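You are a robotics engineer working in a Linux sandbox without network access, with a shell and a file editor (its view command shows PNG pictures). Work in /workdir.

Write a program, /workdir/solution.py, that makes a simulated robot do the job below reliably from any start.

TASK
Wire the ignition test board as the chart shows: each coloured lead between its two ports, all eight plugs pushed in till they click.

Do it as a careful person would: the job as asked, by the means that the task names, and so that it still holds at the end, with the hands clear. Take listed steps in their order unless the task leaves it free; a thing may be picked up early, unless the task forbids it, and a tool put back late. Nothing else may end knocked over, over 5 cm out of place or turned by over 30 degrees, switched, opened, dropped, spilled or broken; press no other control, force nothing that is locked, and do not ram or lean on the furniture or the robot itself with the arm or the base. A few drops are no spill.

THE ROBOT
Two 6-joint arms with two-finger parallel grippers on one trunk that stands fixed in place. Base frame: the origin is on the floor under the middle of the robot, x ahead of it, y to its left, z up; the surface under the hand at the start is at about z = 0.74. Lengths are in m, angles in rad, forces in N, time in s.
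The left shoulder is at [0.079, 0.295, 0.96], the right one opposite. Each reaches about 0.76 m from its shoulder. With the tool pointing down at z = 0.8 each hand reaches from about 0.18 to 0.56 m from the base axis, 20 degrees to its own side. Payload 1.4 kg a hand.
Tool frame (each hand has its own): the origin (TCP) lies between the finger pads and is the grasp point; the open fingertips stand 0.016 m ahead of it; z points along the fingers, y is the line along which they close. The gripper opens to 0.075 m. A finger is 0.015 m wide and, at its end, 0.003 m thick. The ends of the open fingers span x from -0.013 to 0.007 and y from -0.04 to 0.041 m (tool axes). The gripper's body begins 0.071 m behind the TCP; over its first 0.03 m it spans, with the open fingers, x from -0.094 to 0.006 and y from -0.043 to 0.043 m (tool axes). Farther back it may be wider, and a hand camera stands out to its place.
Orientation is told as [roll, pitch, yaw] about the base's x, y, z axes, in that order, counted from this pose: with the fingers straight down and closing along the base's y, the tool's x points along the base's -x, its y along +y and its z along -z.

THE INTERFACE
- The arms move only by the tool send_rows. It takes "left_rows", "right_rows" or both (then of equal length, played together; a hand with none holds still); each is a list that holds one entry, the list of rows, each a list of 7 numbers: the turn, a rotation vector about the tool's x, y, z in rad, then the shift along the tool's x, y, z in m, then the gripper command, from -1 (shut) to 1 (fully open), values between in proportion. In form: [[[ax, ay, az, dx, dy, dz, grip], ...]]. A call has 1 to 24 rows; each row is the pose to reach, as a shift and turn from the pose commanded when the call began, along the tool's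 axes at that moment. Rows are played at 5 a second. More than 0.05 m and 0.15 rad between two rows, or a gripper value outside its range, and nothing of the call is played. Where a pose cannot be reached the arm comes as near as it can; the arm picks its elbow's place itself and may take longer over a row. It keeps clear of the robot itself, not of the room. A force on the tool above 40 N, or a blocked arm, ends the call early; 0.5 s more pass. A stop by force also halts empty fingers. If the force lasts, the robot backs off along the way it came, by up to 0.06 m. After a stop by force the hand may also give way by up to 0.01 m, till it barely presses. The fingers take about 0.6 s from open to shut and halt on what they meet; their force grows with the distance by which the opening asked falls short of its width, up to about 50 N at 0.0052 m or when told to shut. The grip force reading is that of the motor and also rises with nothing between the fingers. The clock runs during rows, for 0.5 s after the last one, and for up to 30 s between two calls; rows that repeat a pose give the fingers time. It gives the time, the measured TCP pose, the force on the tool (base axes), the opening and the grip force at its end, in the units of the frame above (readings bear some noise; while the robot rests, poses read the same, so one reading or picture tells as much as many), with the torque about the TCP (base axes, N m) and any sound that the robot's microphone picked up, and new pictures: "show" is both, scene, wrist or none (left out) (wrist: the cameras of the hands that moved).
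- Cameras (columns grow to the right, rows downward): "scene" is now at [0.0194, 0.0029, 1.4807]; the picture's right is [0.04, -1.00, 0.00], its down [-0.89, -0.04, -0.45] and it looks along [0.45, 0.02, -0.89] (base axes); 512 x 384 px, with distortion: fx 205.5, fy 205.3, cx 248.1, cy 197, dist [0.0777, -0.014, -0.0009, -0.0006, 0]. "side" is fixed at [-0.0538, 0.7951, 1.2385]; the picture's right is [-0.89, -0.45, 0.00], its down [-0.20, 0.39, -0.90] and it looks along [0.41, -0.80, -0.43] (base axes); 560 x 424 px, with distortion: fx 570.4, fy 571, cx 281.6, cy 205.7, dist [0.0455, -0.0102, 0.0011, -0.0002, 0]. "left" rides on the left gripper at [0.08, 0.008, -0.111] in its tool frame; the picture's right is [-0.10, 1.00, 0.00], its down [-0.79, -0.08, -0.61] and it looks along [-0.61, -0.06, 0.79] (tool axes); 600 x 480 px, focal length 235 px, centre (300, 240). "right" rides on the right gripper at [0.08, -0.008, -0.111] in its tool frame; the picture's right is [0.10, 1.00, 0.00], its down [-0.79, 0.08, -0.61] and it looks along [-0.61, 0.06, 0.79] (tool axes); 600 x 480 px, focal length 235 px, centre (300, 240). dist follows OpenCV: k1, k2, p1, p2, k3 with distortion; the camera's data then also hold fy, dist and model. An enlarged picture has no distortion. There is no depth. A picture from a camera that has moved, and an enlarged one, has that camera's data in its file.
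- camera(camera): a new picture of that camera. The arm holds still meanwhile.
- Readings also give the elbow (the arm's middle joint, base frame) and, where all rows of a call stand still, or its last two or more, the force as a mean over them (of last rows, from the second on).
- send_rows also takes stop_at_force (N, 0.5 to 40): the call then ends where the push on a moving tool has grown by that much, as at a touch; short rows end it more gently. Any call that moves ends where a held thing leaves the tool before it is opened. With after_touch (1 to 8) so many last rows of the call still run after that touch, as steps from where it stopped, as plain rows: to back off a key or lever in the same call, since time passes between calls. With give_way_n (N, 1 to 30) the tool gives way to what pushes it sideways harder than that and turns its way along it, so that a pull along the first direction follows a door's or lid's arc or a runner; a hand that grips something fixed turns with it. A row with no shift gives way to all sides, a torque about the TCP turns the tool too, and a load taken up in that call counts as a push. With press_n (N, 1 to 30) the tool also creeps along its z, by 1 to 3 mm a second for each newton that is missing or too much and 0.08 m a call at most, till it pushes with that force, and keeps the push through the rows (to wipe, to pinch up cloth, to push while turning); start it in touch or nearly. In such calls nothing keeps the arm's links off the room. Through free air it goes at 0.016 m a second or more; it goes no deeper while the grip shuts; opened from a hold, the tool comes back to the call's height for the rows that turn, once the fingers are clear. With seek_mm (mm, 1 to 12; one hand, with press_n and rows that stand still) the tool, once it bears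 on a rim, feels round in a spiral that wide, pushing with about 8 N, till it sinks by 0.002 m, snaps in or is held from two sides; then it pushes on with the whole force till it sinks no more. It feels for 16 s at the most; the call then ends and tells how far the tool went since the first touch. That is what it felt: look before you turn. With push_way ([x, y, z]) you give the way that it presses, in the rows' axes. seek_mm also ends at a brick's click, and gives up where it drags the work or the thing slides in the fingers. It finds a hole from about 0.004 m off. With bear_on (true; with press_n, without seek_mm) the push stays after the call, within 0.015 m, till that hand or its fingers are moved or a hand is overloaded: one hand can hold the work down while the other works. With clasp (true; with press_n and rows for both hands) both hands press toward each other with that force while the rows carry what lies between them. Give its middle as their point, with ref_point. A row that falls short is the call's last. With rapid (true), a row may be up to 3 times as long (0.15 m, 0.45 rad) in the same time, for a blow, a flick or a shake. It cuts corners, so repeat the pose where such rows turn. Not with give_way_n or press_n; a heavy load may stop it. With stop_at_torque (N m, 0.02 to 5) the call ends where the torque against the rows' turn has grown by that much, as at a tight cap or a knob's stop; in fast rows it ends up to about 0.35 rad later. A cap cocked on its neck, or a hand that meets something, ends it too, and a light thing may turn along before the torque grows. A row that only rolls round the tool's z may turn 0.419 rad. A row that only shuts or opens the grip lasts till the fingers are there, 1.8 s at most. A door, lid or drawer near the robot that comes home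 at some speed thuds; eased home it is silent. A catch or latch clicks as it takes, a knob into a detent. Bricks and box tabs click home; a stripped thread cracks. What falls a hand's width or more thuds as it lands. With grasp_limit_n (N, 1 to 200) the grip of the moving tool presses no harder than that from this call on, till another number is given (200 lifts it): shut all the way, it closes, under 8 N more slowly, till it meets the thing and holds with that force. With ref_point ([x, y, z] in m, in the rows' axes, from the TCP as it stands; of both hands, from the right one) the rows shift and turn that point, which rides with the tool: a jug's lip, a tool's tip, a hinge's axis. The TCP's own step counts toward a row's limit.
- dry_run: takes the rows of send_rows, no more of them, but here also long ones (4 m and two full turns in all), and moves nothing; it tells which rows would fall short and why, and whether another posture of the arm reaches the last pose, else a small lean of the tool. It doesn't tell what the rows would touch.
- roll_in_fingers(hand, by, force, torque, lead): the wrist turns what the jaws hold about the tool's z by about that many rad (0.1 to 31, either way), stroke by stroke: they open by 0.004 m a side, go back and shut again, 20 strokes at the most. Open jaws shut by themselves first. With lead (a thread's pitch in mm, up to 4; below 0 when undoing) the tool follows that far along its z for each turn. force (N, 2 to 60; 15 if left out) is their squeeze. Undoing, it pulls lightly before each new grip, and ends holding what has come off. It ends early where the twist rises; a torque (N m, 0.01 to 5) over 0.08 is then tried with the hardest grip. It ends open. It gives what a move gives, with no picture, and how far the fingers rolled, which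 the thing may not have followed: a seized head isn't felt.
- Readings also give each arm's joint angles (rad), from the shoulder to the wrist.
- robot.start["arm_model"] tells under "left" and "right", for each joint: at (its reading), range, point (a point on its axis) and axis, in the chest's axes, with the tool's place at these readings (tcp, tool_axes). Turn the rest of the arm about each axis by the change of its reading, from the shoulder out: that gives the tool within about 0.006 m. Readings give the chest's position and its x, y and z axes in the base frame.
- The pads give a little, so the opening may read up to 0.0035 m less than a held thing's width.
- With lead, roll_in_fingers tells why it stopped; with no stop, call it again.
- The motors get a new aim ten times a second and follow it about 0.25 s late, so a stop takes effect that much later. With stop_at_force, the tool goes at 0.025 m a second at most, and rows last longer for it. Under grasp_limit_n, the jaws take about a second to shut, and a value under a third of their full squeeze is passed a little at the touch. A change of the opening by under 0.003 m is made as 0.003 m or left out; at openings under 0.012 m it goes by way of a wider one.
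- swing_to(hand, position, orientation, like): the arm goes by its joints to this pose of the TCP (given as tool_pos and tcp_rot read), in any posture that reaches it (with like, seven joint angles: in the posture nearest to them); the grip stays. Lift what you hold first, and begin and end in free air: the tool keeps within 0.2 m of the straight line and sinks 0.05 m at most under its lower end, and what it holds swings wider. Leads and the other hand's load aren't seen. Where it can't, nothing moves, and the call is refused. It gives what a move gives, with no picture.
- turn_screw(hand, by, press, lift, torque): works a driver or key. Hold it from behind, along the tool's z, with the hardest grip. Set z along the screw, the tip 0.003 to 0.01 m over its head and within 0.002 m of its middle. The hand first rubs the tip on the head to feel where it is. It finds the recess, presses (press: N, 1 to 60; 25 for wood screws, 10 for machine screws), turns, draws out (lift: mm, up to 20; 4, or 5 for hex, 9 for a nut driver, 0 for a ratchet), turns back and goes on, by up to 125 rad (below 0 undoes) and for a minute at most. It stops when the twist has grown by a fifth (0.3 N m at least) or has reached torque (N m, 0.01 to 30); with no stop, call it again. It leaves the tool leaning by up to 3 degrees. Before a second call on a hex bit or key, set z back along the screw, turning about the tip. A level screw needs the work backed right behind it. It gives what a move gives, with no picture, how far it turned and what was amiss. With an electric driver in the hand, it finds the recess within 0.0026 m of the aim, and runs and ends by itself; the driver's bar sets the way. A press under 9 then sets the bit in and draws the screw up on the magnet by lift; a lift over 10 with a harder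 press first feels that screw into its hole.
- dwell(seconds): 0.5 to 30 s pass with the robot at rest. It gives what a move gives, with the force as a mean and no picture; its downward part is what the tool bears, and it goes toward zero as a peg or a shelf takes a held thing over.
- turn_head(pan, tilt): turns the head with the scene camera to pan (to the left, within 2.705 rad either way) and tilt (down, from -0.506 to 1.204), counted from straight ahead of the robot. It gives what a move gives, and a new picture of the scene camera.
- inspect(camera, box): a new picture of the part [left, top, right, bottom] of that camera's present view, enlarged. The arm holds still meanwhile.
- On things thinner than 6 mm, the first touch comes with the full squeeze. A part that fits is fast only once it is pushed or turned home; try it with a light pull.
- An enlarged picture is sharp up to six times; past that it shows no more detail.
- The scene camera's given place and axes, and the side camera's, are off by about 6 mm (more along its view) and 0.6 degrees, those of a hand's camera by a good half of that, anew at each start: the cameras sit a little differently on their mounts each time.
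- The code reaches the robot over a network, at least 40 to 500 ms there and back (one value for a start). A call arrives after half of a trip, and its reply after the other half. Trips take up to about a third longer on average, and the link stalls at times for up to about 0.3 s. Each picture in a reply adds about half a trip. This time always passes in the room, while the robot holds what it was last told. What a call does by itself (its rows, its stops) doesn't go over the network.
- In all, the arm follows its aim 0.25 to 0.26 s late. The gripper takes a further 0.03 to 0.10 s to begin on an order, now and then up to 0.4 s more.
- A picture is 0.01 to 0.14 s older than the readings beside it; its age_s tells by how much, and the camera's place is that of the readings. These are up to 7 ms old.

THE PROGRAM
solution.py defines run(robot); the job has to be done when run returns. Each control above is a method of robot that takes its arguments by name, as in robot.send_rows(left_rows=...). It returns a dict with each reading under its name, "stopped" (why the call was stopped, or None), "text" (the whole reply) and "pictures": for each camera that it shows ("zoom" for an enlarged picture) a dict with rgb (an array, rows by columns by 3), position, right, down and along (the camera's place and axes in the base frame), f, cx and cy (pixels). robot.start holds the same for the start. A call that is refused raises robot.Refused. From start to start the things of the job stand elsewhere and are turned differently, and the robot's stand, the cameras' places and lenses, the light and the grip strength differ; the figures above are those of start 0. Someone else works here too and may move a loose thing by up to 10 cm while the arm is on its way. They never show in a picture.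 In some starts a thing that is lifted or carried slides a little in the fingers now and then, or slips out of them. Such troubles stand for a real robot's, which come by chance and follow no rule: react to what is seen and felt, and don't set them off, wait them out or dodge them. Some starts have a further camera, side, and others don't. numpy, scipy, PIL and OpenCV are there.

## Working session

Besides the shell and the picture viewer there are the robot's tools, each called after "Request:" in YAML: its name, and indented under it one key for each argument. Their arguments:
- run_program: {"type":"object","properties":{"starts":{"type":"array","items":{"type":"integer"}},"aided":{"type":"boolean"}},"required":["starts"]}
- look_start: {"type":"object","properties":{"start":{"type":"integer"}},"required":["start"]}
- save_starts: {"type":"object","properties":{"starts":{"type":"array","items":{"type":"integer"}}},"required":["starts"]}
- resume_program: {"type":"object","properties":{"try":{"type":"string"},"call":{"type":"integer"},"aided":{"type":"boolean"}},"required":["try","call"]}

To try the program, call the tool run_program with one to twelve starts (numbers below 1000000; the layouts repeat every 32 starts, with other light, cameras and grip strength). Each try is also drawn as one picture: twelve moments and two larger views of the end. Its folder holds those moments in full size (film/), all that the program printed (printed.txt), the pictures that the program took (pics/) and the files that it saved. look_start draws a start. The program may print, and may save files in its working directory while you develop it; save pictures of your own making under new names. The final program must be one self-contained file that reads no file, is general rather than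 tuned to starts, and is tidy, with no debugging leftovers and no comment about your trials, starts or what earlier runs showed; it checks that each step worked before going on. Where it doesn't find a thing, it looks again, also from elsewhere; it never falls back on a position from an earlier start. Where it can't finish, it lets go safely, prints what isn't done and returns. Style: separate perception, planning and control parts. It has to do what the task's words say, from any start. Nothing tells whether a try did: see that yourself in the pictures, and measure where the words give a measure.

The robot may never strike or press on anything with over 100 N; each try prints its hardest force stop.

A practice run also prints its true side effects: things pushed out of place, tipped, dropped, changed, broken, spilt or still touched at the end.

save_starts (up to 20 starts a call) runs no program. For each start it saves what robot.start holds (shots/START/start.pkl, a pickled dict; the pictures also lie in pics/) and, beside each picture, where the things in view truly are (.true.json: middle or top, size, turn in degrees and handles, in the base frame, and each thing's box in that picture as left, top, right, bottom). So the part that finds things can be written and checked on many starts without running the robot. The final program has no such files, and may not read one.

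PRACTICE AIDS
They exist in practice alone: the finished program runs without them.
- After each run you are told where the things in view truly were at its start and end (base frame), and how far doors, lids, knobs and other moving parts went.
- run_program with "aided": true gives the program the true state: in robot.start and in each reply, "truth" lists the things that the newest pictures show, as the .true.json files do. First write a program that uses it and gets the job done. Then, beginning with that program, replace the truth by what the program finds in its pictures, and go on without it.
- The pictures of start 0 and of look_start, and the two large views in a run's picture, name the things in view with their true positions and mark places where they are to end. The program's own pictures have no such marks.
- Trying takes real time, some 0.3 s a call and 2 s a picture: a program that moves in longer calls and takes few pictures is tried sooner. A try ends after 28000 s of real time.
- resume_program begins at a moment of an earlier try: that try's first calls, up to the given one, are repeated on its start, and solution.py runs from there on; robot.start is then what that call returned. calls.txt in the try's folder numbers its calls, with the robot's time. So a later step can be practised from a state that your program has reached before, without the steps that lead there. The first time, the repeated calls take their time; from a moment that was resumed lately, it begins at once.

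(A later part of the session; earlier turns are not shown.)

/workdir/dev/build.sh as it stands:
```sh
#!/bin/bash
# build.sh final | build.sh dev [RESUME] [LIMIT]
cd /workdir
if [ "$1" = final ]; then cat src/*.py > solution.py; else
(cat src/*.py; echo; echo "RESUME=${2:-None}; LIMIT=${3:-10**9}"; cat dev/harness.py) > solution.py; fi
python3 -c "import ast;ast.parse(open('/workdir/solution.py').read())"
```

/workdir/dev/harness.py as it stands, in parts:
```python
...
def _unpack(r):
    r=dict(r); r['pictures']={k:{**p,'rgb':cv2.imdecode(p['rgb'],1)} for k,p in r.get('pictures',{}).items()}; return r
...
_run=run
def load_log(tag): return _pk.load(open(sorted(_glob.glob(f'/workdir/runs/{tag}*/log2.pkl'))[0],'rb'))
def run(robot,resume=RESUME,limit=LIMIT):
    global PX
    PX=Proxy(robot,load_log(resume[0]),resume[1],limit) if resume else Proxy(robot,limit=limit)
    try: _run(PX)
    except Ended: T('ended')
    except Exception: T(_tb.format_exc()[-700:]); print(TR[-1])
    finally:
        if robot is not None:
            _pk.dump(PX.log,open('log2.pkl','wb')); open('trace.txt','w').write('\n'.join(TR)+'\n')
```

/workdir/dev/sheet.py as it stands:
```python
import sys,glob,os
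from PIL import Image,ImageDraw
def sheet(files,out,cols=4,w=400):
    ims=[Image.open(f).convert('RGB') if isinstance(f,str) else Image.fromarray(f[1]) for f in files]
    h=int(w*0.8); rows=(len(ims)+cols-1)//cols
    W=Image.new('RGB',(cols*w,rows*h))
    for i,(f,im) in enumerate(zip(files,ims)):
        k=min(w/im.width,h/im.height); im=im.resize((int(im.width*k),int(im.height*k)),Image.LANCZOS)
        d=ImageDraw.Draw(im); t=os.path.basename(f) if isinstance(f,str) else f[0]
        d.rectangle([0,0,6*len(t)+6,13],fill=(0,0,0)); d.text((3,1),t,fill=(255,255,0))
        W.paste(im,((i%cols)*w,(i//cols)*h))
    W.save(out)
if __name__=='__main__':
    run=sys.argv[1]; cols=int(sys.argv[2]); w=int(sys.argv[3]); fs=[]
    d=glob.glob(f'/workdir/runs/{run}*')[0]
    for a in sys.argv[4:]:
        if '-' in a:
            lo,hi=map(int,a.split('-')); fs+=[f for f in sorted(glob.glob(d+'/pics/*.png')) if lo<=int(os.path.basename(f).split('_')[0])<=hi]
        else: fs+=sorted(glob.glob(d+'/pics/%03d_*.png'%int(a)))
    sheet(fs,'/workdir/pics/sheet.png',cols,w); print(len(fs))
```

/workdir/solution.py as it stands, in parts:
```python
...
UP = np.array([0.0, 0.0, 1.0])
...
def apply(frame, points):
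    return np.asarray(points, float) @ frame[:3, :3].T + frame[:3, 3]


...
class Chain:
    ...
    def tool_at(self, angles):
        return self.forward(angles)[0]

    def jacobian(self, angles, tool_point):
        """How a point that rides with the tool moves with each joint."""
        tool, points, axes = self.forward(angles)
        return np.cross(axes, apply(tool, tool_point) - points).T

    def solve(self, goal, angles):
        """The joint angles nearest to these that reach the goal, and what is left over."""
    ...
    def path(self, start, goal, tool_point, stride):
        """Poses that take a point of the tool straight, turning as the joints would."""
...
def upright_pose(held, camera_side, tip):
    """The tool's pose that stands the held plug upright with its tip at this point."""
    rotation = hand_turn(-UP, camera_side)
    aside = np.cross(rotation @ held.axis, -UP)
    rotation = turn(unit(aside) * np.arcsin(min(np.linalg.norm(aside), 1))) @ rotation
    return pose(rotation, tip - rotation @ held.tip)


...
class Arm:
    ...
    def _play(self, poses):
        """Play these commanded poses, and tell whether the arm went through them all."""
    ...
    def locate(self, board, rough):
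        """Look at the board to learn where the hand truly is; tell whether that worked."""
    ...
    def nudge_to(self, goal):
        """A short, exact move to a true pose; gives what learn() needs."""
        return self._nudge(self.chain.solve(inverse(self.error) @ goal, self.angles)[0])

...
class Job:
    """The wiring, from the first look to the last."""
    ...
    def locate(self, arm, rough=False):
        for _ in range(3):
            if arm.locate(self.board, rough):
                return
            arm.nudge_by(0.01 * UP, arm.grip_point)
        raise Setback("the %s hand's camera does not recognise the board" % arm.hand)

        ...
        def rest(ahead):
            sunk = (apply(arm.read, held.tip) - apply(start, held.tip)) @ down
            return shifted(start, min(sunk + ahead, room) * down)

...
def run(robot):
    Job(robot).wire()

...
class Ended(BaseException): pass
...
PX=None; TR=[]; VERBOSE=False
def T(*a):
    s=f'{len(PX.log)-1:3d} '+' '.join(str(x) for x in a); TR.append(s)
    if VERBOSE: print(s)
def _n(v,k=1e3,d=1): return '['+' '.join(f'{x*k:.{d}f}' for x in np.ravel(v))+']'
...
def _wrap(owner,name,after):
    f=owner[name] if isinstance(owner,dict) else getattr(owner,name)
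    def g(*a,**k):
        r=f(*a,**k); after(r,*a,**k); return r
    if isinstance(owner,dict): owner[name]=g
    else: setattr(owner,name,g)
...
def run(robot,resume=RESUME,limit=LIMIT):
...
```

Request:
run_program:
  starts: [0,3,4,7]
  aided: true

```text
start 0: the program ran to its end; ended at 129 s after 94 calls; force stops 0; side effects: none; picture: runs/021_start0/film.png
truly, at the start (base frame, m): red lead middle [0.265, 0.031, 0.742]; red bullet plug middle [0.245, 0.229, 0.746], turned 7.0 degrees; red bullet plug middle [0.285, -0.167, 0.746], turned -174.0 degrees; white lead middle [0.289, 0.057, 0.743]; white bullet plug middle [0.285, 0.215, 0.746], turned 178.0 degrees; white bullet plug middle [0.311, -0.1, 0.746], turned 13.0 degrees; yellow lead middle [0.316, 0.042, 0.742]; yellow bullet plug middle [0.312, 0.241, 0.746], turned 155.0 degrees; yellow bullet plug middle [0.321, -0.156, 0.746], turned 179.0 degrees; green lead middle [0.344, 0.08, 0.742]; green bullet plug middle [0.347, 0.239, 0.746], turned 0.0 degrees; green bullet plug middle [0.341, -0.079, 0.746], turned 13.0 degrees; countershaft middle [0.45, 0.395, 0.795], turned 90.0 degrees; case dowel middle [0.34, 0.4, 0.754], turned 90.0 degrees; thrust washer middle [0.282, 0.4, 0.748], turned 90.0 degrees; shift drum middle [0.4, 0.445, 0.791], turned 90.0 degrees
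truly, at the end (base frame, m): red lead middle [0.265, 0.031, 0.742]; red bullet plug middle [0.245, 0.229, 0.746], turned 7.0 degrees; red bullet plug middle [0.285, -0.167, 0.746], turned -174.0 degrees; white lead middle [0.443, 0.167, 0.873]; white bullet plug middle [0.433, 0.212, 0.786], turned -158.0 degrees; white bullet plug middle [0.433, 0.141, 0.786], turned -67.0 degrees; yellow lead middle [0.316, 0.042, 0.742]; yellow bullet plug middle [0.312, 0.241, 0.746], turned 169.0 degrees; yellow bullet plug middle [0.321, -0.156, 0.746], turned 180.0 degrees; green lead middle [0.344, 0.08, 0.742]; green bullet plug middle [0.347, 0.239, 0.746], turned 0.0 degrees; green bullet plug middle [0.341, -0.079, 0.746], turned 125.0 degrees; shift drum middle [0.4, 0.445, 0.791], turned 90.0 degrees; countershaft middle [0.45, 0.395, 0.795], turned 90.0 degrees; case dowel middle [0.34, 0.45, 0.754], turned 90.0 degrees; main shaft middle [0.5, 0.445, 0.803], turned 90.0 degrees
The white lead is in port C.
The white lead is in port 1.
 94 Traceback (most recent call last):
  File "solution.py", line 1429, in run
    try: _run(PX)
         ~~~~^^^^
  File "solution.py", line 1341, in run
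    Job(robot).wire()
    ~~~~~~~~~~~~~~~^^
  File "solution.py", line 1336, in wire
    self.seat(move)
    ~~~~~~~~~^^^^^^
  File "solution.py", line 1322, in seat
    held = self.carry(arm, move, self.pick(arm, move))
                                 ~~~~~~~~~^^^^^^^^^^^
  File "solution.py", line 1216, in pick
    plug = self.close_in(arm, move.colour, plug, side)
  File "solution.py", line 1202, in close_in
    raise Setback("lost sight of the %s plug" % colour)
<run_path>.Setback: lost sight of the green plug

start 3: the program ran to its end; ended at 16 s after 12 calls; force stops 0; side effects: none; picture: runs/021_start3/film.png
truly, at the start (base frame, m): red lead middle [0.241, 0.077, 0.742]; red bullet plug middle [0.244, 0.276, 0.746], turned 7.0 degrees; red bullet plug middle [0.237, -0.122, 0.746], turned 178.0 degrees; white lead middle [0.284, -0.036, 0.742]; white bullet plug middle [0.279, 0.123, 0.746], turned -180.0 degrees; white bullet plug middle [0.289, -0.195, 0.746], turned 9.0 degrees; yellow lead middle [0.328, 0.003, 0.742]; yellow bullet plug middle [0.329, 0.202, 0.746], turned 177.0 degrees; yellow bullet plug middle [0.327, -0.196, 0.746], turned 161.0 degrees; green lead middle [0.36, 0.035, 0.742]; green bullet plug middle [0.366, 0.194, 0.746], turned -1.0 degrees; green bullet plug middle [0.354, -0.124, 0.746], turned 10.0 degrees; countershaft middle [0.45, 0.345, 0.795], turned 90.0 degrees; case dowel middle [0.34, 0.35, 0.754], turned 90.0 degrees; shift drum middle [0.4, 0.395, 0.791], turned 90.0 degrees; thrust washer middle [0.282, 0.35, 0.748], turned 90.0 degrees
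truly, at the end (base frame, m): red lead middle [0.241, 0.077, 0.742]; red bullet plug middle [0.244, 0.276, 0.746], turned 7.0 degrees; red bullet plug middle [0.237, -0.122, 0.746], turned 178.0 degrees; white lead middle [0.284, -0.036, 0.742]; white bullet plug middle [0.279, 0.123, 0.746], turned -180.0 degrees; white bullet plug middle [0.289, -0.195, 0.746], turned 9.0 degrees; yellow lead middle [0.328, 0.003, 0.742]; yellow bullet plug middle [0.329, 0.202, 0.746], turned 177.0 degrees; yellow bullet plug middle [0.327, -0.196, 0.746], turned 161.0 degrees; green lead middle [0.36, 0.035, 0.742]; green bullet plug middle [0.366, 0.194, 0.746], turned -1.0 degrees; green bullet plug middle [0.354, -0.124, 0.746], turned 10.0 degrees; thrust washer middle [0.282, 0.35, 0.748], turned 90.0 degrees; case dowel middle [0.34, 0.35, 0.754], turned 90.0 degrees; countershaft middle [0.45, 0.345, 0.795], turned 90.0 degrees; thrust washer middle [0.282, 0.4, 0.748], turned 90.0 degrees
 12  recent call last):
  File "solution.py", line 1429, in run
    try: _run(PX)
         ~~~~^^^^
  File "solution.py", line 1341, in run
    Job(robot).wire()
    ~~~~~~~~~~~~~~~^^
  File "solution.py", line 1336, in wire
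    self.seat(move)
    ~~~~~~~~~^^^^^^
  File "solution.py", line 1322, in seat
    held = self.carry(arm, move, self.pick(arm, move))
                                 ~~~~~~~~~^^^^^^^^^^^
  File "solution.py", line 1215, in pick
    plug, side = self.hover(arm, move)
                 ~~~~~~~~~~^^^^^^^^^^^
  File "solution.py", line 1178, in hover
    raise Setback("the %s plug was not under the hand" % move.colour)
<run_path>.Setback: the white plug was not under the hand

start 4: the program ran to its end; ended at 66 s after 60 calls; force stops 0; side effects: none; picture: runs/021_start4/film.png
truly, at the start (base frame, m): red lead middle [0.332, -0.077, 0.742]; red bullet plug middle [0.335, 0.122, 0.746], turned 8.0 degrees; red bullet plug middle [0.329, -0.276, 0.746], turned 178.0 degrees; white lead middle [0.389, 0.016, 0.742]; white bullet plug middle [0.371, 0.174, 0.746], turned -175.0 degrees; white bullet plug middle [0.405, -0.142, 0.746], turned 180.0 degrees; yellow lead middle [0.424, -0.015, 0.742]; yellow bullet plug middle [0.445, 0.183, 0.746], turned 169.0 degrees; yellow bullet plug middle [0.401, -0.213, 0.746], turned 170.0 degrees; green lead middle [0.447, -0.048, 0.742]; green bullet plug middle [0.452, 0.111, 0.746], turned 0.0 degrees; green bullet plug middle [0.442, -0.207, 0.746], turned 13.0 degrees; thrust washer middle [0.382, 0.3, 0.748], turned 90.0 degrees; case dowel middle [0.44, 0.3, 0.754], turned 90.0 degrees; thrust washer middle [0.382, 0.35, 0.748], turned 90.0 degrees; countershaft middle [0.55, 0.295, 0.795], turned 90.0 degrees
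truly, at the end (base frame, m): red lead middle [0.332, -0.077, 0.742]; red bullet plug middle [0.335, 0.122, 0.746], turned 8.0 degrees; red bullet plug middle [0.329, -0.276, 0.746], turned 178.0 degrees; white lead middle [0.389, 0.016, 0.742]; white bullet plug middle [0.371, 0.174, 0.746], turned -175.0 degrees; white bullet plug middle [0.405, -0.142, 0.746], turned 180.0 degrees; yellow lead middle [0.424, -0.015, 0.742]; yellow bullet plug middle [0.445, 0.183, 0.746], turned 168.0 degrees; yellow bullet plug middle [0.401, -0.213, 0.746], turned 170.0 degrees; green lead middle [0.526, -0.089, 0.812]; green bullet plug middle [0.473, 0.037, 0.747], turned -157.0 degrees; green bullet plug middle [0.533, -0.18, 0.786], turned -1.0 degrees; case dowel middle [0.44, 0.3, 0.754], turned 90.0 degrees; countershaft middle [0.55, 0.295, 0.795], turned 90.0 degrees; thrust washer middle [0.382, 0.3, 0.748], turned 90.0 degrees; shift drum middle [0.5, 0.345, 0.791], turned 90.0 degrees
The green lead is in port D.
 60 back (most recent call last):
  File "solution.py", line 1429, in run
    try: _run(PX)
         ~~~~^^^^
  File "solution.py", line 1341, in run
    Job(robot).wire()
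    ~~~~~~~~~~~~~~~^^
  File "solution.py", line 1336, in wire
    self.seat(move)
    ~~~~~~~~~^^^^^^
  File "solution.py", line 1322, in seat
    held = self.carry(arm, move, self.pick(arm, move))
                                 ~~~~~~~~~^^^^^^^^^^^
  File "solution.py", line 1215, in pick
    plug, side = self.hover(arm, move)
                 ~~~~~~~~~~^^^^^^^^^^^
  File "solution.py", line 1185, in hover
    raise Setback("the %s plug lies out of reach" % move.colour)
<run_path>.Setback: the green plug lies out of reach

start 7: the program ran to its end; ended at 45 s after 33 calls; force stops 0; side effects: ig red lead is still touched; picture: runs/021_start7/film.png
truly, at the start (base frame, m): red lead middle [0.276, 0.105, 0.742]; red bullet plug middle [0.278, 0.304, 0.746], turned 174.0 degrees; red bullet plug middle [0.274, -0.094, 0.746], turned 178.0 degrees; white lead middle [0.309, 0.061, 0.743]; white bullet plug middle [0.288, 0.219, 0.746], turned -173.0 degrees; white bullet plug middle [0.335, -0.095, 0.746], turned 10.0 degrees; yellow lead middle [0.359, 0.081, 0.742]; yellow bullet plug middle [0.337, 0.279, 0.746], turned -175.0 degrees; yellow bullet plug middle [0.369, -0.117, 0.746], turned 106.0 degrees; green lead middle [0.408, 0.01, 0.742]; green bullet plug middle [0.411, 0.169, 0.746], turned 0.0 degrees; green bullet plug middle [0.405, -0.149, 0.746], turned 11.0 degrees; thrust washer middle [0.332, 0.4, 0.748], turned 90.0 degrees; case dowel middle [0.39, 0.4, 0.754], turned 90.0 degrees; countershaft middle [0.5, 0.395, 0.795], turned 90.0 degrees; shift drum middle [0.45, 0.445, 0.791], turned 90.0 degrees
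truly, at the end (base frame, m): red lead middle [0.276, 0.105, 0.743]; red bullet plug middle [0.276, 0.304, 0.746], turned 180.0 degrees; red bullet plug middle [0.272, -0.094, 0.746], turned 0.0 degrees; white lead middle [0.309, 0.061, 0.743]; white bullet plug middle [0.288, 0.219, 0.746], turned -173.0 degrees; white bullet plug middle [0.335, -0.095, 0.746], turned 10.0 degrees; yellow lead middle [0.359, 0.081, 0.742]; yellow bullet plug middle [0.337, 0.279, 0.746], turned -175.0 degrees; yellow bullet plug middle [0.369, -0.117, 0.746], turned 106.0 degrees; green lead middle [0.408, 0.01, 0.742]; green bullet plug middle [0.411, 0.169, 0.746], turned 0.0 degrees; green bullet plug middle [0.405, -0.149, 0.746], turned 11.0 degrees; thrust washer middle [0.332, 0.4, 0.748], turned 90.0 degrees; case dowel middle [0.39, 0.4, 0.754], turned 90.0 degrees; thrust washer middle [0.332, 0.45, 0.748], turned 90.0 degrees; case dowel middle [0.39, 0.45, 0.754], turned 90.0 degrees
 33 k (most recent call last):
  File "solution.py", line 1429, in run
    try: _run(PX)
         ~~~~^^^^
  File "solution.py", line 1341, in run
    Job(robot).wire()
    ~~~~~~~~~~~~~~~^^
  File "solution.py", line 1336, in wire
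    self.seat(move)
    ~~~~~~~~~^^^^^^
  File "solution.py", line 1322, in seat
    held = self.carry(arm, move, self.pick(arm, move))
                                 ~~~~~~~~~^^^^^^^^^^^
  File "solution.py", line 1216, in pick
    plug = self.close_in(arm, move.colour, plug, side)
  File "solution.py", line 1211, in close_in
    raise Setback("could not get the fingers round the %s plug" % colour)
<run_path>.Setback: could not get the fingers round the white plug
```

```bash
cd /workdir; for d in runs/021*; do echo $d; grep -E "CHOOSE|SETBACK|NOLOC|None|TXT|Error" $d/trace.txt | cut -c1-120; done
```

```text
runs/021_start0
 10 CHOOSE t=8 left white C 1.48 [-148.6 144.7 -33.6] hd90 dip0 truth-err[-0.1 0.5 0.3] dip0 side [0.00 0.00 1.00] [-1.0
 41 TXT ['heard: snap']
 48 CHOOSE t=66 left white 1 -19.85 [-115.5 -13.5 -18.3] hd-155 dip58 truth-err[-0.8 0.2 6.7] dip27 side [-0.77 -0.36 0.
 82 TXT ['heard: snap']
 89 CHOOSE t=118 right green D 3.27 [-92.4 -138.4 -33.8] hd-91 dip-0 truth-err[-0.1 -0.2 0.2] dip0 side [-0.10 0.00 0.99
 90 TXT ['right hand out of reach, approached as far as the arm can: row 18 (row 18: joint 4 at its end (1 is at the sho
 92 plug None 0.17
 94 plug None 0.22
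 94 SETBACK lost sight of the green plug
runs/021_start3
 10 CHOOSE t=6 left white C 1.55 [-153.7 102.1 -33.9] hd93 dip0 truth-err[0.5 -0.0 0.1] dip0 side [-0.00 0.00 1.00] [-1.
 12 SETBACK the white plug was not under the hand
runs/021_start4
  2 fingers None
 12 CHOOSE t=9 right green D 1.46 [-91.5 -166.1 -33.7] hd-90 dip0 truth-err[-0.0 0.0 0.3] dip0 side [-0.00 -0.01 1.00] [
 50 TXT ['heard: snap', 'stopped in row 1 (right hand): the arm was blocked; the commanded pose is now the measured one'
 57 CHOOSE t=59 right green 5 -19.77 [-60.3 66.8 -25.7] hd111 dip33 truth-err[-1.6 -0.6 4.1] dip18 side [-0.29 0.47 0.83
 60 SETBACK the green plug lies out of reach
runs/021_start7
 10 CHOOSE t=8 left white C 1.46 [-194.2 147.3 -34.0] hd97 dip0 truth-err[0.5 -0.9 0.0] dip0 side [-0.00 0.00 1.00] [-1.
 33 SETBACK could not get the fingers round the white plug
```

```bash
cd /workdir && sed -i 's/T(_tb.format_exc()\[-700:\]); print(TR\[-1\])/T(_tb.format_exc()[-500:] if "Setback" not in _tb.format_exc()[-200:] else "gave up"); print(TR[-1][-150:])/' dev/harness.py && dev/build.sh dev && cat > dev/pics.py <<'EOF'
import sys; sys.path.insert(0,'/workdir'); sys.path.insert(0,'/workdir/dev')
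import solution as S, numpy as np, cv2
from sheet import sheet
out=[]; args=[a for a in sys.argv[1:] if ':' in a]; rest=[int(a) for a in sys.argv[1:] if ':' not in a]+[3,420][len(sys.argv)-1-len(args):]
for a in args:
    tag,want=a.split(':'); L=S.load_log(tag)
    out+=[(f'{tag} {n} {k}',p['rgb']) for n in map(int,want.split(',')) for k,p in S._unpack(L[n][2])['pictures'].items()]
sheet(out,'/workdir/dev/out.png',*rest[:2])
EOF
sed -i "s|f'/workdir/runs/{tag}\*/log2.pkl'|f'/workdir/runs/'+(tag.replace('.','_start') if '.' in tag else tag+'*')+'/log2.pkl'|" dev/harness.py; dev/build.sh dev
sed -n '/^ 89 CH/,$p' runs/021_start0/trace.txt | head -8 | cut -c1-220;  sed -n '/^ 57 CH/,$p' runs/021_start4/trace.txt | head -5| cut -c1-160; sed -n '/^ 10 CH/,$p' runs/021_start7/trace.txt | head -14| cut -c1-160; python3 dev/pics.py 021.0:91,92,94 021.3:12 021.4:2,59,60 021.7:17,33
```

```text
 89 CHOOSE t=118 right green D 3.27 [-92.4 -138.4 -33.8] hd-91 dip-0 truth-err[-0.1 -0.2 0.2] dip0 side [-0.10 0.00 0.99] [-0.98 -0.21 0.00]
 90 TXT ['right hand out of reach, approached as far as the arm can: row 18 (row 18: joint 4 at its end (1 is at the shoulder); short by 0.009 m and 0.052 rad)']
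 91  loc  err[3.2 1.0 -9.8][1.0 0.3 -2.9] w[5 5 5 5 5 5]
 92 plug None 0.17
 94 plug None 0.22
 94 SETBACK lost sight of the green plug
 94 Traceback (most recent call last):
  File "solution.py", line 1429, in run
 57 CHOOSE t=59 right green 5 -19.77 [-60.3 66.8 -25.7] hd111 dip33 truth-err[-1.6 -0.6 4.1] dip18 side [-0.29 0.47 0.83] [-1.00 0.00 0.00]
 59  loc  err[7.4 -6.2 -6.7][0.2 1.2 -2.9] w[1 3 3 1 1 1]
 60  plug [-55.8 64.6 -31.5] hd121 dip1 sh0.55 truth-err[1.7 -2.4 1.5] dip18 miss(pin,y,cam) [-0.3 12.5 -46.6]
 60 SETBACK the green plug lies out of reach
 60 back (most recent call last):
 10 CHOOSE t=8 left white C 1.46 [-194.2 147.3 -34.0] hd97 dip0 truth-err[0.5 -0.9 0.0] dip0 side [-0.00 0.00 1.00] [-1.00 0.00 0.00]
 12  loc  err[-2.4 1.1 1.3][-1.3 0.4 1.4] w[5 5 5 5 5 5]
 13  plug [-194.1 147.9 -31.8] hd96 dip-0 sh0.89 truth-err[0.7 -0.3 2.3] dip0 miss(pin,y,cam) [-0.1 4.2 -45.7]
 15  plug [-194.1 147.4 -32.0] hd97 dip0 sh0.96 truth-err[0.7 -0.8 2.0] dip0 miss(pin,y,cam) [-3.4 1.7 -10.0]
 17  plug [-194.4 146.3 -31.8] hd96 dip0 sh0.94 truth-err[0.5 -1.9 2.2] dip0 miss(pin,y,cam) [-2.4 3.2 -12.6]
 19  plug [-194.0 147.1 -31.7] hd97 dip0 sh0.96 truth-err[0.8 -1.1 2.3] dip0 miss(pin,y,cam) [2.6 -1.7 -11.5]
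 21  plug [-193.9 147.3 -32.0] hd97 dip-0 sh0.92 truth-err[0.9 -0.9 2.0] dip0 miss(pin,y,cam) [-1.7 1.5 -11.8]
 23  plug [-193.9 147.2 -31.9] hd97 dip0 sh0.95 truth-err[0.9 -0.9 2.1] dip0 miss(pin,y,cam) [1.5 -1.2 -12.0]
 25  plug [-193.9 147.3 -32.0] hd97 dip-0 sh0.94 truth-err[0.9 -0.9 2.0] dip0 miss(pin,y,cam) [-0.1 -1.2 -3.9]
 27  plug [-194.2 146.5 -32.0] hd97 dip-0 sh0.95 truth-err[0.7 -1.7 2.0] dip0 miss(pin,y,cam) [-0.0 -1.1 -3.8]
 29  plug [-194.4 146.2 -32.1] hd96 dip-0 sh0.99 truth-err[0.5 -1.9 1.9] dip0 miss(pin,y,cam) [0.1 -1.2 -3.8]
 31  plug [-194.4 146.0 -32.2] hd96 dip-0 sh0.95 truth-err[0.4 -2.2 1.9] dip0 miss(pin,y,cam) [0.2 -1.2 -3.8]
 33  plug [-194.4 146.9 -32.1] hd96 dip-0 sh0.97 truth-err[0.5 -1.3 1.9] dip0 miss(pin,y,cam) [-0.0 -1.0 -4.1]
 33 SETBACK could not get the fingers round the white plug
```

View /workdir/dev/out.png

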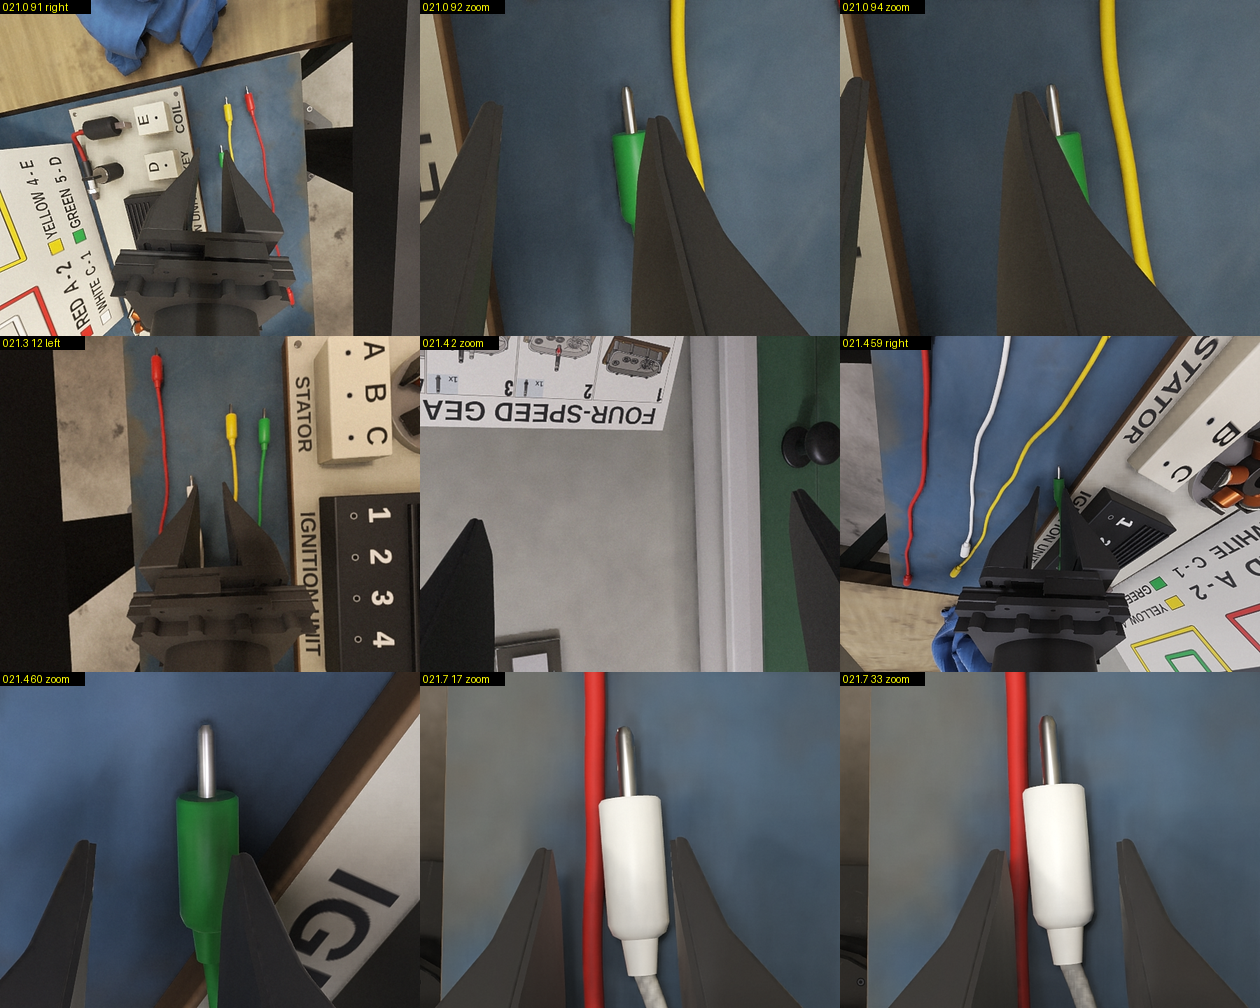

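```bash
cd /workdir && sed -n '/ grip 0.0 /,/grip 0.021/p' runs/021_start4/trace.txt | cut -c1-110; sed -n '/ grip 0.0 /,/grip 0.021/p' runs/021_start0/trace.txt | grep -E "loc|press|TXT" | cut -c1-75;  python3 dev/pics.py 021.0:88,89,78 021.4:56,57,44
```

```text
 21  grip 0.0 0.0107
 23  held [-0.3 0.1 -1.3] ang [0.3 -2.7] sh0.94 w10.7 truth-err[1.6 0.8 0.5] dip0
 25  loc tip(short,lat,z)[3.5 -12.8 24.5] tilt[-1.8 1.6] err[7.1 -3.9 -8.5][2.3 1.5 -0.3] w[4 5 6 4 4 3]
 26  held [-0.1 0.1 -3.1] ang [-0.4 -1.6] sh0.87 w10.7 truth-err[2.0 0.3 -0.7] dip88
 28  loc tip(short,lat,z)[1.5 5.1 6.3] tilt[-0.6 -0.2]
 30  loc tip(short,lat,z)[-1.5 4.1 2.4] tilt[-0.5 -0.4]
 32  loc tip(short,lat,z)[1.4 0.2 1.0] tilt[-0.7 -0.5]
 34  loc tip(short,lat,z)[-1.1 -0.8 3.6] tilt[-0.3 -0.4]
 36  loc tip(short,lat,z)[1.6 0.1 1.5] tilt[-0.7 -0.5]
 38  loc tip(short,lat,z)[-1.4 -0.9 4.2] tilt[-0.3 -0.3]
 40  loc tip(short,lat,z)[-0.9 -0.7 3.7] tilt[-0.2 -0.3]
 42  loc tip(short,lat,z)[0.5 -0.2 2.5] tilt[-0.5 -0.4]
 44  loc tip(short,lat,z)[-0.1 -0.4 -0.7] tilt[-0.8 -0.5]
 46  loc tip(short,lat,z)[-0.9 -0.6 -2.1] tilt[-0.8 -0.5]
 47  press [-0 -0 -5] [2.7, -0.1, 2.5] [-1.2 0.1 -0.3]
 48  press [-0 -0 -9] [2.6, -1.3, 6.2] [-2.8 0.0 -4.2]
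 49  press [-0 -0 -13] [-1.8, -1.6, 13.2] [-4.6 2.1 -2.3]
 50 TXT ['heard: snap', 'stopped in row 1 (right hand): the arm was blocked; the commanded pose is now the mea
 50  press [-0 -0 -16] [-1.9, -0.8, 2.1] [0.4 0.3 -0.8]
 51  press [0 0 0] [0.6, -1.6, 1.6] [-0.5 0.6 -1.5]
 52  loc tip(short,lat,z)[-1.0 0.1 -14.7] tilt[-1.3 -0.6]
 53  grip 0.021 0.0205
 27  loc tip(short,lat,z)[4.6 -0.3 21.7] tilt[-0.6 1.1] err[-2.6 2.7 -0.2][
 30  loc tip(short,lat,z)[3.1 -0.7 1.5] tilt[-0.5 0.0]
 32  loc tip(short,lat,z)[1.1 0.5 2.0] tilt[-0.3 -0.3]
 34  loc tip(short,lat,z)[0.5 -0.2 2.0] tilt[-0.5 -0.3]
 36  loc tip(short,lat,z)[0.1 0.3 -0.8] tilt[-0.8 -0.1]
 38  loc tip(short,lat,z)[-0.1 0.4 -1.6] tilt[-0.9 -0.1]
 39  press [-0 -0 -5] [0.9, 0.0, 6.0] [-2.3 -0.4 -0.2]
 40  press [-0 -0 -9] [1.6, -0.2, 7.9] [-3.5 -0.8 -1.9]
 41 TXT ['heard: snap']
 41  press [-0 -0 -13] [-0.4, 0.5, 11.2] [-4.7 -0.2 -4.1]
 42  press [0 0 0] [-3.1, 0.8, 6.2] [-0.9 1.6 0.1]
 43  loc tip(short,lat,z)[0.4 -0.2 -14.4] tilt[-1.2 0.1]
 62  loc tip(short,lat,z)[0.6 -2.2 26.8] tilt[-0.2 0.1] err[-2.1 3.1 -0.6][
 65  loc tip(short,lat,z)[1.5 -3.1 4.5] tilt[-2.6 1.6]
 67  loc tip(short,lat,z)[-1.4 -0.4 6.7] tilt[-0.1 0.1]
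 69  loc tip(short,lat,z)[-1.3 1.8 4.6] tilt[-0.1 0.2]
 71  loc tip(short,lat,z)[1.7 1.4 1.8] tilt[-0.6 0.2]
 73  loc tip(short,lat,z)[0.3 1.3 2.7] tilt[-0.4 0.1]
 75  loc tip(short,lat,z)[1.1 0.5 2.0] tilt[-0.6 0.2]
 77  loc tip(short,lat,z)[-0.2 -0.6 2.6] tilt[-0.5 0.2]
 79  loc tip(short,lat,z)[-0.7 -0.4 -1.5] tilt[-0.6 0.4]
 80  press [-0 -0 -5] [-1.5, 1.1, 4.6] [-2.8 -0.1 -0.6]
 81  press [-0 -0 -9] [-1.6, 0.3, 8.3] [-3.7 0.1 -2.4]
 82 TXT ['heard: snap']
 82  press [-0 -0 -13] [-0.6, -0.4, 13.0] [-4.2 1.5 -3.5]
 83  press [0 0 0] [3.7, -0.7, -3.3] [-2.2 0.7 0.5]
 84  loc tip(short,lat,z)[0.1 -0.1 -14.3] tilt[-0.5 0.0]
```

View /workdir/dev/out.png

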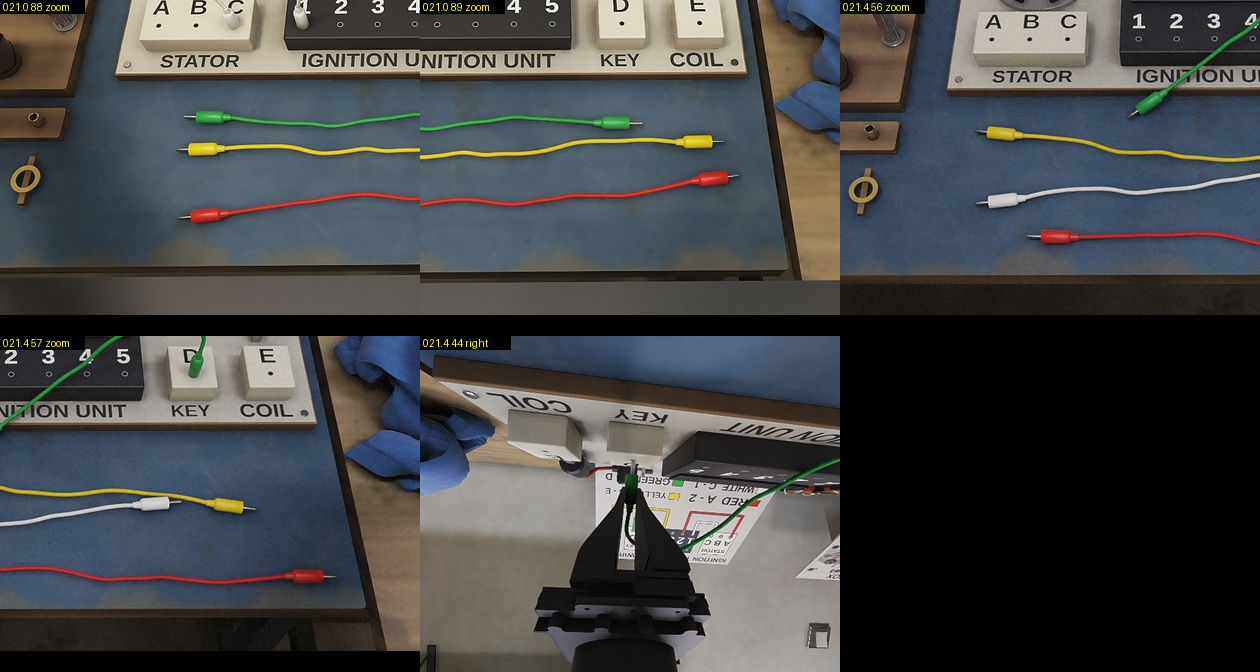

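```bash
cd /workdir && cat > dev/t16.py <<'EOF'
import sys; sys.path.insert(0,'/workdir')
import solution as S, numpy as np
S.print=lambda *a,**k:None
lo,hi=int(sys.argv[2]),int(sys.argv[3])
P={}
def aft(r,arm,goal): P.update(n=len(S.PX.log)-1,b=r[0],c=r[1],g=goal,st=arm.stiction.state.copy(),r=arm.angles.copy())
def pic(r,arm,p):
    if P and lo<=P['n']<=hi:
        print(P['n'],'want',S._n(P['g']-P['b'])[:-13],'cmd',S._n(P['c']-P['b']),'got',S._n(arm.angles-P['b']),'lag',S._n(arm.angles-P['c']),'play',S._n(P['st'][:3,1]))
    P.clear()
S._wrap(S.Arm,'_nudge',aft); S._wrap(S.Arm,'_picture',pic)
S.run(None,resume=(sys.argv[1],hi+1))
EOF
python3 dev/t16.py 021.4 26 46; python3 dev/t16.py 021.0 63 79; python3 dev/t16.py 021.7 14 23
```

```text
27 want [-3.8 49.9 63.1 -15 cmd [-11.3 56.3 65.9 -155.3 64.6 6.6] got [-12.4 44.7 66.8 -141.2 56.4 3.2] lag [-1.1 -11.6 0.9 14.1 -8.2 -3.4] play [3.8 5.4 6.0]
29 want [8.6 19.1 -14.1 cmd [11.5 30.5 -24.4 -14.1 8.2 3.4] got [8.6 21.2 -11.1 -11.2 8.4 1.7] lag [-2.9 -9.3 13.3 3.0 0.2 -1.6] play [1.0 5.9 4.8]
31 want [9.2 -1.4 2.4 cmd [12.1 -2.7 1.5 -3.0 -0.2 1.6] got [8.4 -1.2 4.7 -0.9 -1.2 -2.1] lag [-3.7 1.5 3.2 2.1 -1.0 -3.7] play [1.0 5.8 6.1]
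33 want [-0.2 -1.9 -1.8 cmd [3.7 -3.4 -15.2 -2.1 1.0 3.7] got [0.7 -1.6 -7.9 4.0 0.7 1.3] lag [-3.0 1.8 7.3 6.1 -0.3 -2.4] play [1.2 5.9 5.5]
35 want [-0.7 -0.9 4.4 cmd [0.3 -2.6 2.8 -6.1 0.3 2.4] got [-0.8 -1.2 7.7 -0.0 0.6 0.1] lag [-1.1 1.3 4.9 6.1 0.3 -2.2] play [1.1 5.9 4.1]
37 want [-0.5 0.2 -3.2 cmd [0.5 -1.3 -13.5 -6.1 -0.3 2.2] got [0.3 1.5 -8.6 -0.4 -0.2 0.2] lag [-0.1 2.9 4.9 5.7 0.1 -2.0] play [1.1 5.9 3.4]
39 want [-0.7 0.1 4.7 cmd [-0.6 -2.9 2.3 -5.7 -0.1 2.0] got [-1.0 -0.5 6.3 -8.6 -0.1 -0.2] lag [-0.4 2.4 4.0 -2.9 0.0 -2.2] play [1.4 2.8 2.5]
41 want [-0.7 0.3 3.2 cmd [-0.5 -2.4 -0.1 2.8 -0.0 2.1] got [-0.7 0.0 -0.2 6.9 -0.2 -0.7] lag [-0.2 2.4 -0.1 4.1 -0.2 -2.8] play [1.4 2.6 2.2]
43 want [-1.1 17.6 -7.9 cmd [-0.9 19.7 -14.6 -4.0 0.2 2.8] got [0.0 12.7 -5.8 -1.5 -0.2 0.5] lag [0.9 -7.1 8.9 2.5 -0.4 -2.3] play [1.4 2.7 2.7]
45 want [-1.6 8.5 -5.2 cmd [-1.4 10.7 -11.9 -2.5 0.4 2.3] got [-1.0 5.6 -5.3 0.8 -0.1 -0.3] lag [0.3 -5.1 6.6 3.3 -0.5 -2.6] play [1.4 2.7 2.7]
64 want [5.9 73.4 -28.9 cmd [9.1 81.1 -32.3 1.7 4.0 -3.0] got [3.6 80.9 -25.2 -4.4 -1.4 -4.7] lag [-5.5 -0.2 7.1 -6.1 -5.4 -1.8] play [1.5 2.5 1.0]
66 want [7.4 5.6 41.7 - cmd [12.8 6.2 37.6 -93.1 14.7 11.8] got [6.2 4.8 31.9 -83.4 9.4 7.9] lag [-6.6 -1.4 -5.7 9.7 -5.3 -3.9] play [1.8 1.8 1.4]
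68 want [3.4 11.8 -1.4 cmd [9.4 12.9 -7.5 -9.7 5.3 3.9] got [5.8 12.7 -2.7 -10.8 2.9 -0.1] lag [-3.6 -0.2 4.8 -1.1 -2.5 -4.0] play [1.9 1.8 5.4]
70 want [-1.3 2.2 4.3 cmd [0.1 2.8 9.3 1.1 2.5 4.0] got [-3.3 1.4 10.0 -5.3 -7.8 -0.2] lag [-3.4 -1.4 0.7 -6.3 -10.3 -4.2] play [1.7 1.8 5.1]
72 want [-4.8 -0.5 -1.5 cmd [-1.7 -3.1 -7.6 6.3 10.3 4.2] got [-2.1 0.6 -4.1 0.7 2.1 1.1] lag [-0.5 3.7 3.5 -5.6 -8.1 -3.1] play [1.0 1.8 3.8]
74 want [-2.8 -0.4 1.3 cmd [-1.1 -4.5 3.3 5.6 8.1 3.1] got [-0.8 0.1 0.8 3.6 0.5 1.8] lag [0.4 4.6 -2.5 -2.0 -7.7 -1.3] play [1.6 1.5 3.4]
76 want [-2.2 -0.4 -1.2 cmd [-1.4 -4.6 -5.8 2.0 7.6 1.3] got [-2.2 0.1 -2.1 0.3 2.7 -0.6] lag [-0.8 4.7 3.7 -1.7 -5.0 -1.9] play [1.9 2.3 3.4]
78 want [2.2 21.0 -8.2 cmd [6.7 20.0 -12.4 1.7 5.0 1.9] got [3.2 19.6 -5.1 -10.1 2.2 -0.2] lag [-3.5 -0.4 7.3 -11.8 -2.7 -2.1] play [1.8 2.3 3.3]
14 want [-11.9 180.8 -91.9 cmd [-16.9 185.8 -96.9 -5.8 4.3 -1.8] got [-13.3 175.2 -84.6 -9.9 2.7 -1.6] lag [3.6 -10.7 12.2 -4.1 -1.6 0.2] play [5.0 5.0 5.0]
16 want [27.2 -67.9 83.7 -92. cmd [32.9 -70.1 85.1 -88.1 30.9 -12.2] got [30.6 -64.9 84.2 -78.5 23.9 -11.2] lag [-2.3 5.1 -0.9 9.6 -7.0 1.0] play [4.7 6.3 6.7]
18 want [-2.9 4.3 -12.9 cmd [-6.6 14.8 -24.9 -9.6 7.0 -1.0] got [-3.3 5.1 -17.9 -4.6 2.8 0.4] lag [3.3 -9.7 7.1 5.0 -4.2 1.4] play [3.0 7.8 6.5]
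20 want [-1.3 -3.6 9.3 cmd [-4.8 -8.7 10.7 -5.0 4.2 -1.4] got [-1.9 -4.8 18.2 -4.4 1.4 -1.4] lag [2.9 4.0 7.5 0.6 -2.8 0.0] play [2.9 7.6 5.2]
22 want [0.7 -0.2 -5.6 cmd [3.2 -4.0 -15.7 -0.6 2.8 -0.0] got [0.8 -0.2 -10.4 -0.1 0.3 1.8] lag [-2.3 3.8 5.3 0.5 -2.5 1.8] play [2.9 7.3 3.0]
```

```bash
cd /workdir && cat > dev/exp1.py <<'EOF'

import itertools
def _enter(self,arm,held,side,hole):
    rng=np.random.default_rng(0)
    nd=arm.nudge_to(upright_pose(held,side,hole+0.006*UP)); self.locate(arm)
    for rows,amp,rise in ((1,0.025,0.010),(3,0.025,0.010),(1,0.0,0.010),(2,0.04,0.015)):
        J=arm.chain.jacobian(arm.angles,held.tip)
        opts=[np.r_[np.linalg.solve(J[:,:3],rise*UP-J[:,3:]@(amp*np.array(s))),amp*np.array(s)] for s in itertools.product((-1,1),repeat=3)]
        D=max(opts,key=lambda d:np.abs(d[:3]).min())
        cmd=arm.chain.solve(arm.command,arm.angles)[0]; out=[]
        for k in range(6):
            tgt=hole+0.006*UP+rng.normal(size=3)*0.0007
            cmd=cmd+np.r_[np.linalg.solve(J[:,:3],tgt-apply(arm.tool,held.tip)),0,0,0]
            arm._play([arm.chain.tool_at(cmd+D*s) for s in [1,1]+list(np.linspace(1,0,rows+1)[1:])])
            self.locate(arm)
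            out.append(_n(apply(arm.tool,held.tip)-tgt)); 
            T('lag',_n(arm.angles-cmd))
        print(rows,_n(D,1e3,0),*out)
    raise Ended()
Job.enter=_enter
EOF
dev/build.sh dev "('021.4',26)"; cat dev/exp1.py >> solution.py
```

```text
(no output)
```

Request:
resume_program:
  try: "021_start4"
  call: 26
  aided: true

```text
start 4: the program ran to its end; ended at 81 s after 50 calls; force stops 0; side effects: ig green lead b is still touched; picture: runs/022_start4/film.png
truly, at the start (base frame, m): red lead middle [0.332, -0.077, 0.742]; red bullet plug middle [0.335, 0.122, 0.746], turned 8.0 degrees; red bullet plug middle [0.329, -0.276, 0.746], turned 178.0 degrees; white lead middle [0.389, 0.016, 0.742]; white bullet plug middle [0.371, 0.174, 0.746], turned -175.0 degrees; white bullet plug middle [0.405, -0.142, 0.746], turned 180.0 degrees; yellow lead middle [0.424, -0.015, 0.742]; yellow bullet plug middle [0.445, 0.183, 0.746], turned 169.0 degrees; yellow bullet plug middle [0.401, -0.213, 0.746], turned 170.0 degrees; green lead middle [0.447, -0.048, 0.742]; green bullet plug middle [0.452, 0.111, 0.746], turned 0.0 degrees; green bullet plug middle [0.442, -0.207, 0.746], turned 13.0 degrees; thrust washer middle [0.382, 0.3, 0.748], turned 90.0 degrees; case dowel middle [0.44, 0.3, 0.754], turned 90.0 degrees; thrust washer middle [0.382, 0.35, 0.748], turned 90.0 degrees; countershaft middle [0.55, 0.295, 0.795], turned 90.0 degrees
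truly, at the end (base frame, m): red lead middle [0.332, -0.077, 0.742]; red bullet plug middle [0.335, 0.122, 0.746], turned 8.0 degrees; red bullet plug middle [0.329, -0.276, 0.746], turned 178.0 degrees; white lead middle [0.389, 0.016, 0.742]; white bullet plug middle [0.371, 0.174, 0.746], turned -175.0 degrees; white bullet plug middle [0.405, -0.142, 0.746], turned 180.0 degrees; yellow lead middle [0.424, -0.015, 0.742]; yellow bullet plug middle [0.445, 0.183, 0.746], turned 168.0 degrees; yellow bullet plug middle [0.401, -0.213, 0.746], turned 170.0 degrees; green lead middle [0.522, -0.09, 0.824]; green bullet plug middle [0.474, 0.033, 0.749], turned -161.0 degrees; green bullet plug middle [0.53, -0.18, 0.807], turned -1.0 degrees; blue work t-shirt middle [0.518, -0.457, 0.783], its own corners (two of the hem, then the upper outer ends) [[0.635, -0.491, 0.742], [0.565, -0.35, 0.742], [0.514, -0.379, 0.749], [0.543, -0.499, 0.741]], the middle of its top edge [0.451, -0.353, 0.745], 12% lying open; wiring chart middle [0.829, -0.035, 0.873], turned -90.0 degrees; shift drum middle [0.5, 0.345, 0.791], turned 90.0 degrees; purple marked gear middle [0.37, 0.56, 0.748], turned 90.0 degrees
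1 [13 -26 22 -25 25 -25] [0.4 -2.4 -0.2] [-0.0 0.5 0.2] [0.7 -0.6 -0.9] [-0.8 1.0 -0.3] [-0.9 -0.0 0.3] [-0.2 -1.1 0.9]
3 [-13 -35 30 -25 -25 25] [1.5 -2.3 -1.0] [0.5 0.2 -1.1] [1.0 0.8 1.8] [-0.5 -1.1 0.8] [-0.5 0.0 -1.9] [0.2 0.9 0.1]
1 [-0 -31 13 -0 -0 -0] [0.0 -0.3 0.2] [-0.9 0.8 -0.1] [-0.0 -0.8 -0.3] [0.8 0.4 0.9] [-0.9 0.4 -0.9] [0.2 0.2 1.1]
2 [21 -38 33 -40 40 -40] [0.8 1.9 1.4] [-0.7 -0.8 -0.8] [-0.9 0.4 -0.7] [1.0 -0.1 -0.6] [0.2 0.2 1.6] [0.1 -0.1 -0.4]
```

```bash
cd /workdir && grep -A100 "^ 28" runs/022_start4/trace.txt | grep lag | awk '{$1="";$2="";printf "%s%s",$0,(NR%3?"":"\n")}'; cat > dev/t16.py <<'EOF'
import sys; sys.path.insert(0,'/workdir')
import solution as S, numpy as np
S.print=lambda *a,**k:None
E=[]
def loc(r,arm,*a):
    h=S.ST.get('held')
    if h is not None: E.append(S.apply(arm.tool,h.tip)-S.apply(arm.read,h.tip))
S._wrap(S.Arm,'locate',loc)
S.run(None,resume=('022',100))
print(np.round(np.array(E[1:]).T*1e3,1))
EOF
python3 dev/t16.py
```

```text
  [1.9 -10.1 9.0 -3.8 1.7 -8.4]  [2.2 -9.6 5.9 0.7 1.3 -5.0]  [-0.2 -7.3 2.6 3.3 -3.6 -5.1]
  [2.4 -6.1 3.3 3.2 0.4 -2.0]  [1.9 -8.9 5.3 4.1 -0.3 -2.5]  [1.1 -13.1 13.3 -3.9 -0.1 -4.5]
  [-1.1 -8.3 6.8 1.0 -1.9 2.6]  [-3.4 -4.1 4.4 -0.1 -6.9 3.6]  [-3.3 -6.7 -0.1 4.7 -7.6 4.3]
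  [-3.9 -11.0 2.8 6.3 -5.0 3.8]  [-4.5 -5.8 0.9 7.1 -6.6 4.4]  [-3.9 -4.8 1.9 3.2 -7.3 3.7]
  [-2.3 -4.4 0.5 4.4 -3.6 -0.5]  [-1.6 -7.0 2.7 6.1 -4.8 -0.6]  [-1.0 -6.5 3.6 4.8 -1.4 -0.4]
  [-1.4 -6.1 4.4 -1.1 -3.0 0.2]  [-0.3 -6.2 6.1 -0.8 -3.1 -0.5]  [0.9 -8.8 6.1 0.5 0.4 -0.5]
  [1.7 -9.9 0.3 6.2 0.3 -1.7]  [3.3 -7.7 2.3 3.4 5.2 -7.5]  [3.2 -8.1 8.8 -3.9 2.1 -5.8]
  [2.7 -4.3 5.0 -4.5 3.5 -4.4]  [4.3 -8.6 2.6 2.2 4.9 -9.6]  [1.5 -7.8 1.2 3.8 0.2 -8.0]
[[ 6.8  7.   6.8  7.   6.9  6.4  6.9  7.5  7.4  7.4  7.4  7.2  7.3  7.1
   7.1  7.3  7.4  7.2  7.3  7.   6.8  7.   6.9  7.   6.8]
 [-2.3 -2.6 -2.7 -3.3 -2.7 -2.5 -2.7 -5.  -5.  -4.8 -4.8 -4.8 -4.3 -4.5
  -4.  -4.3 -4.4 -4.3 -4.  -2.9 -2.9 -2.7 -2.8 -2.8 -2.7]
 [-8.7 -9.  -8.8 -9.2 -8.8 -8.9 -8.7 -8.7 -8.8 -8.9 -8.9 -8.9 -8.7 -8.6
  -8.9 -8.9 -8.6 -9.  -8.9 -8.9 -8.7 -8.6 -8.9 -9.  -9. ]]
```

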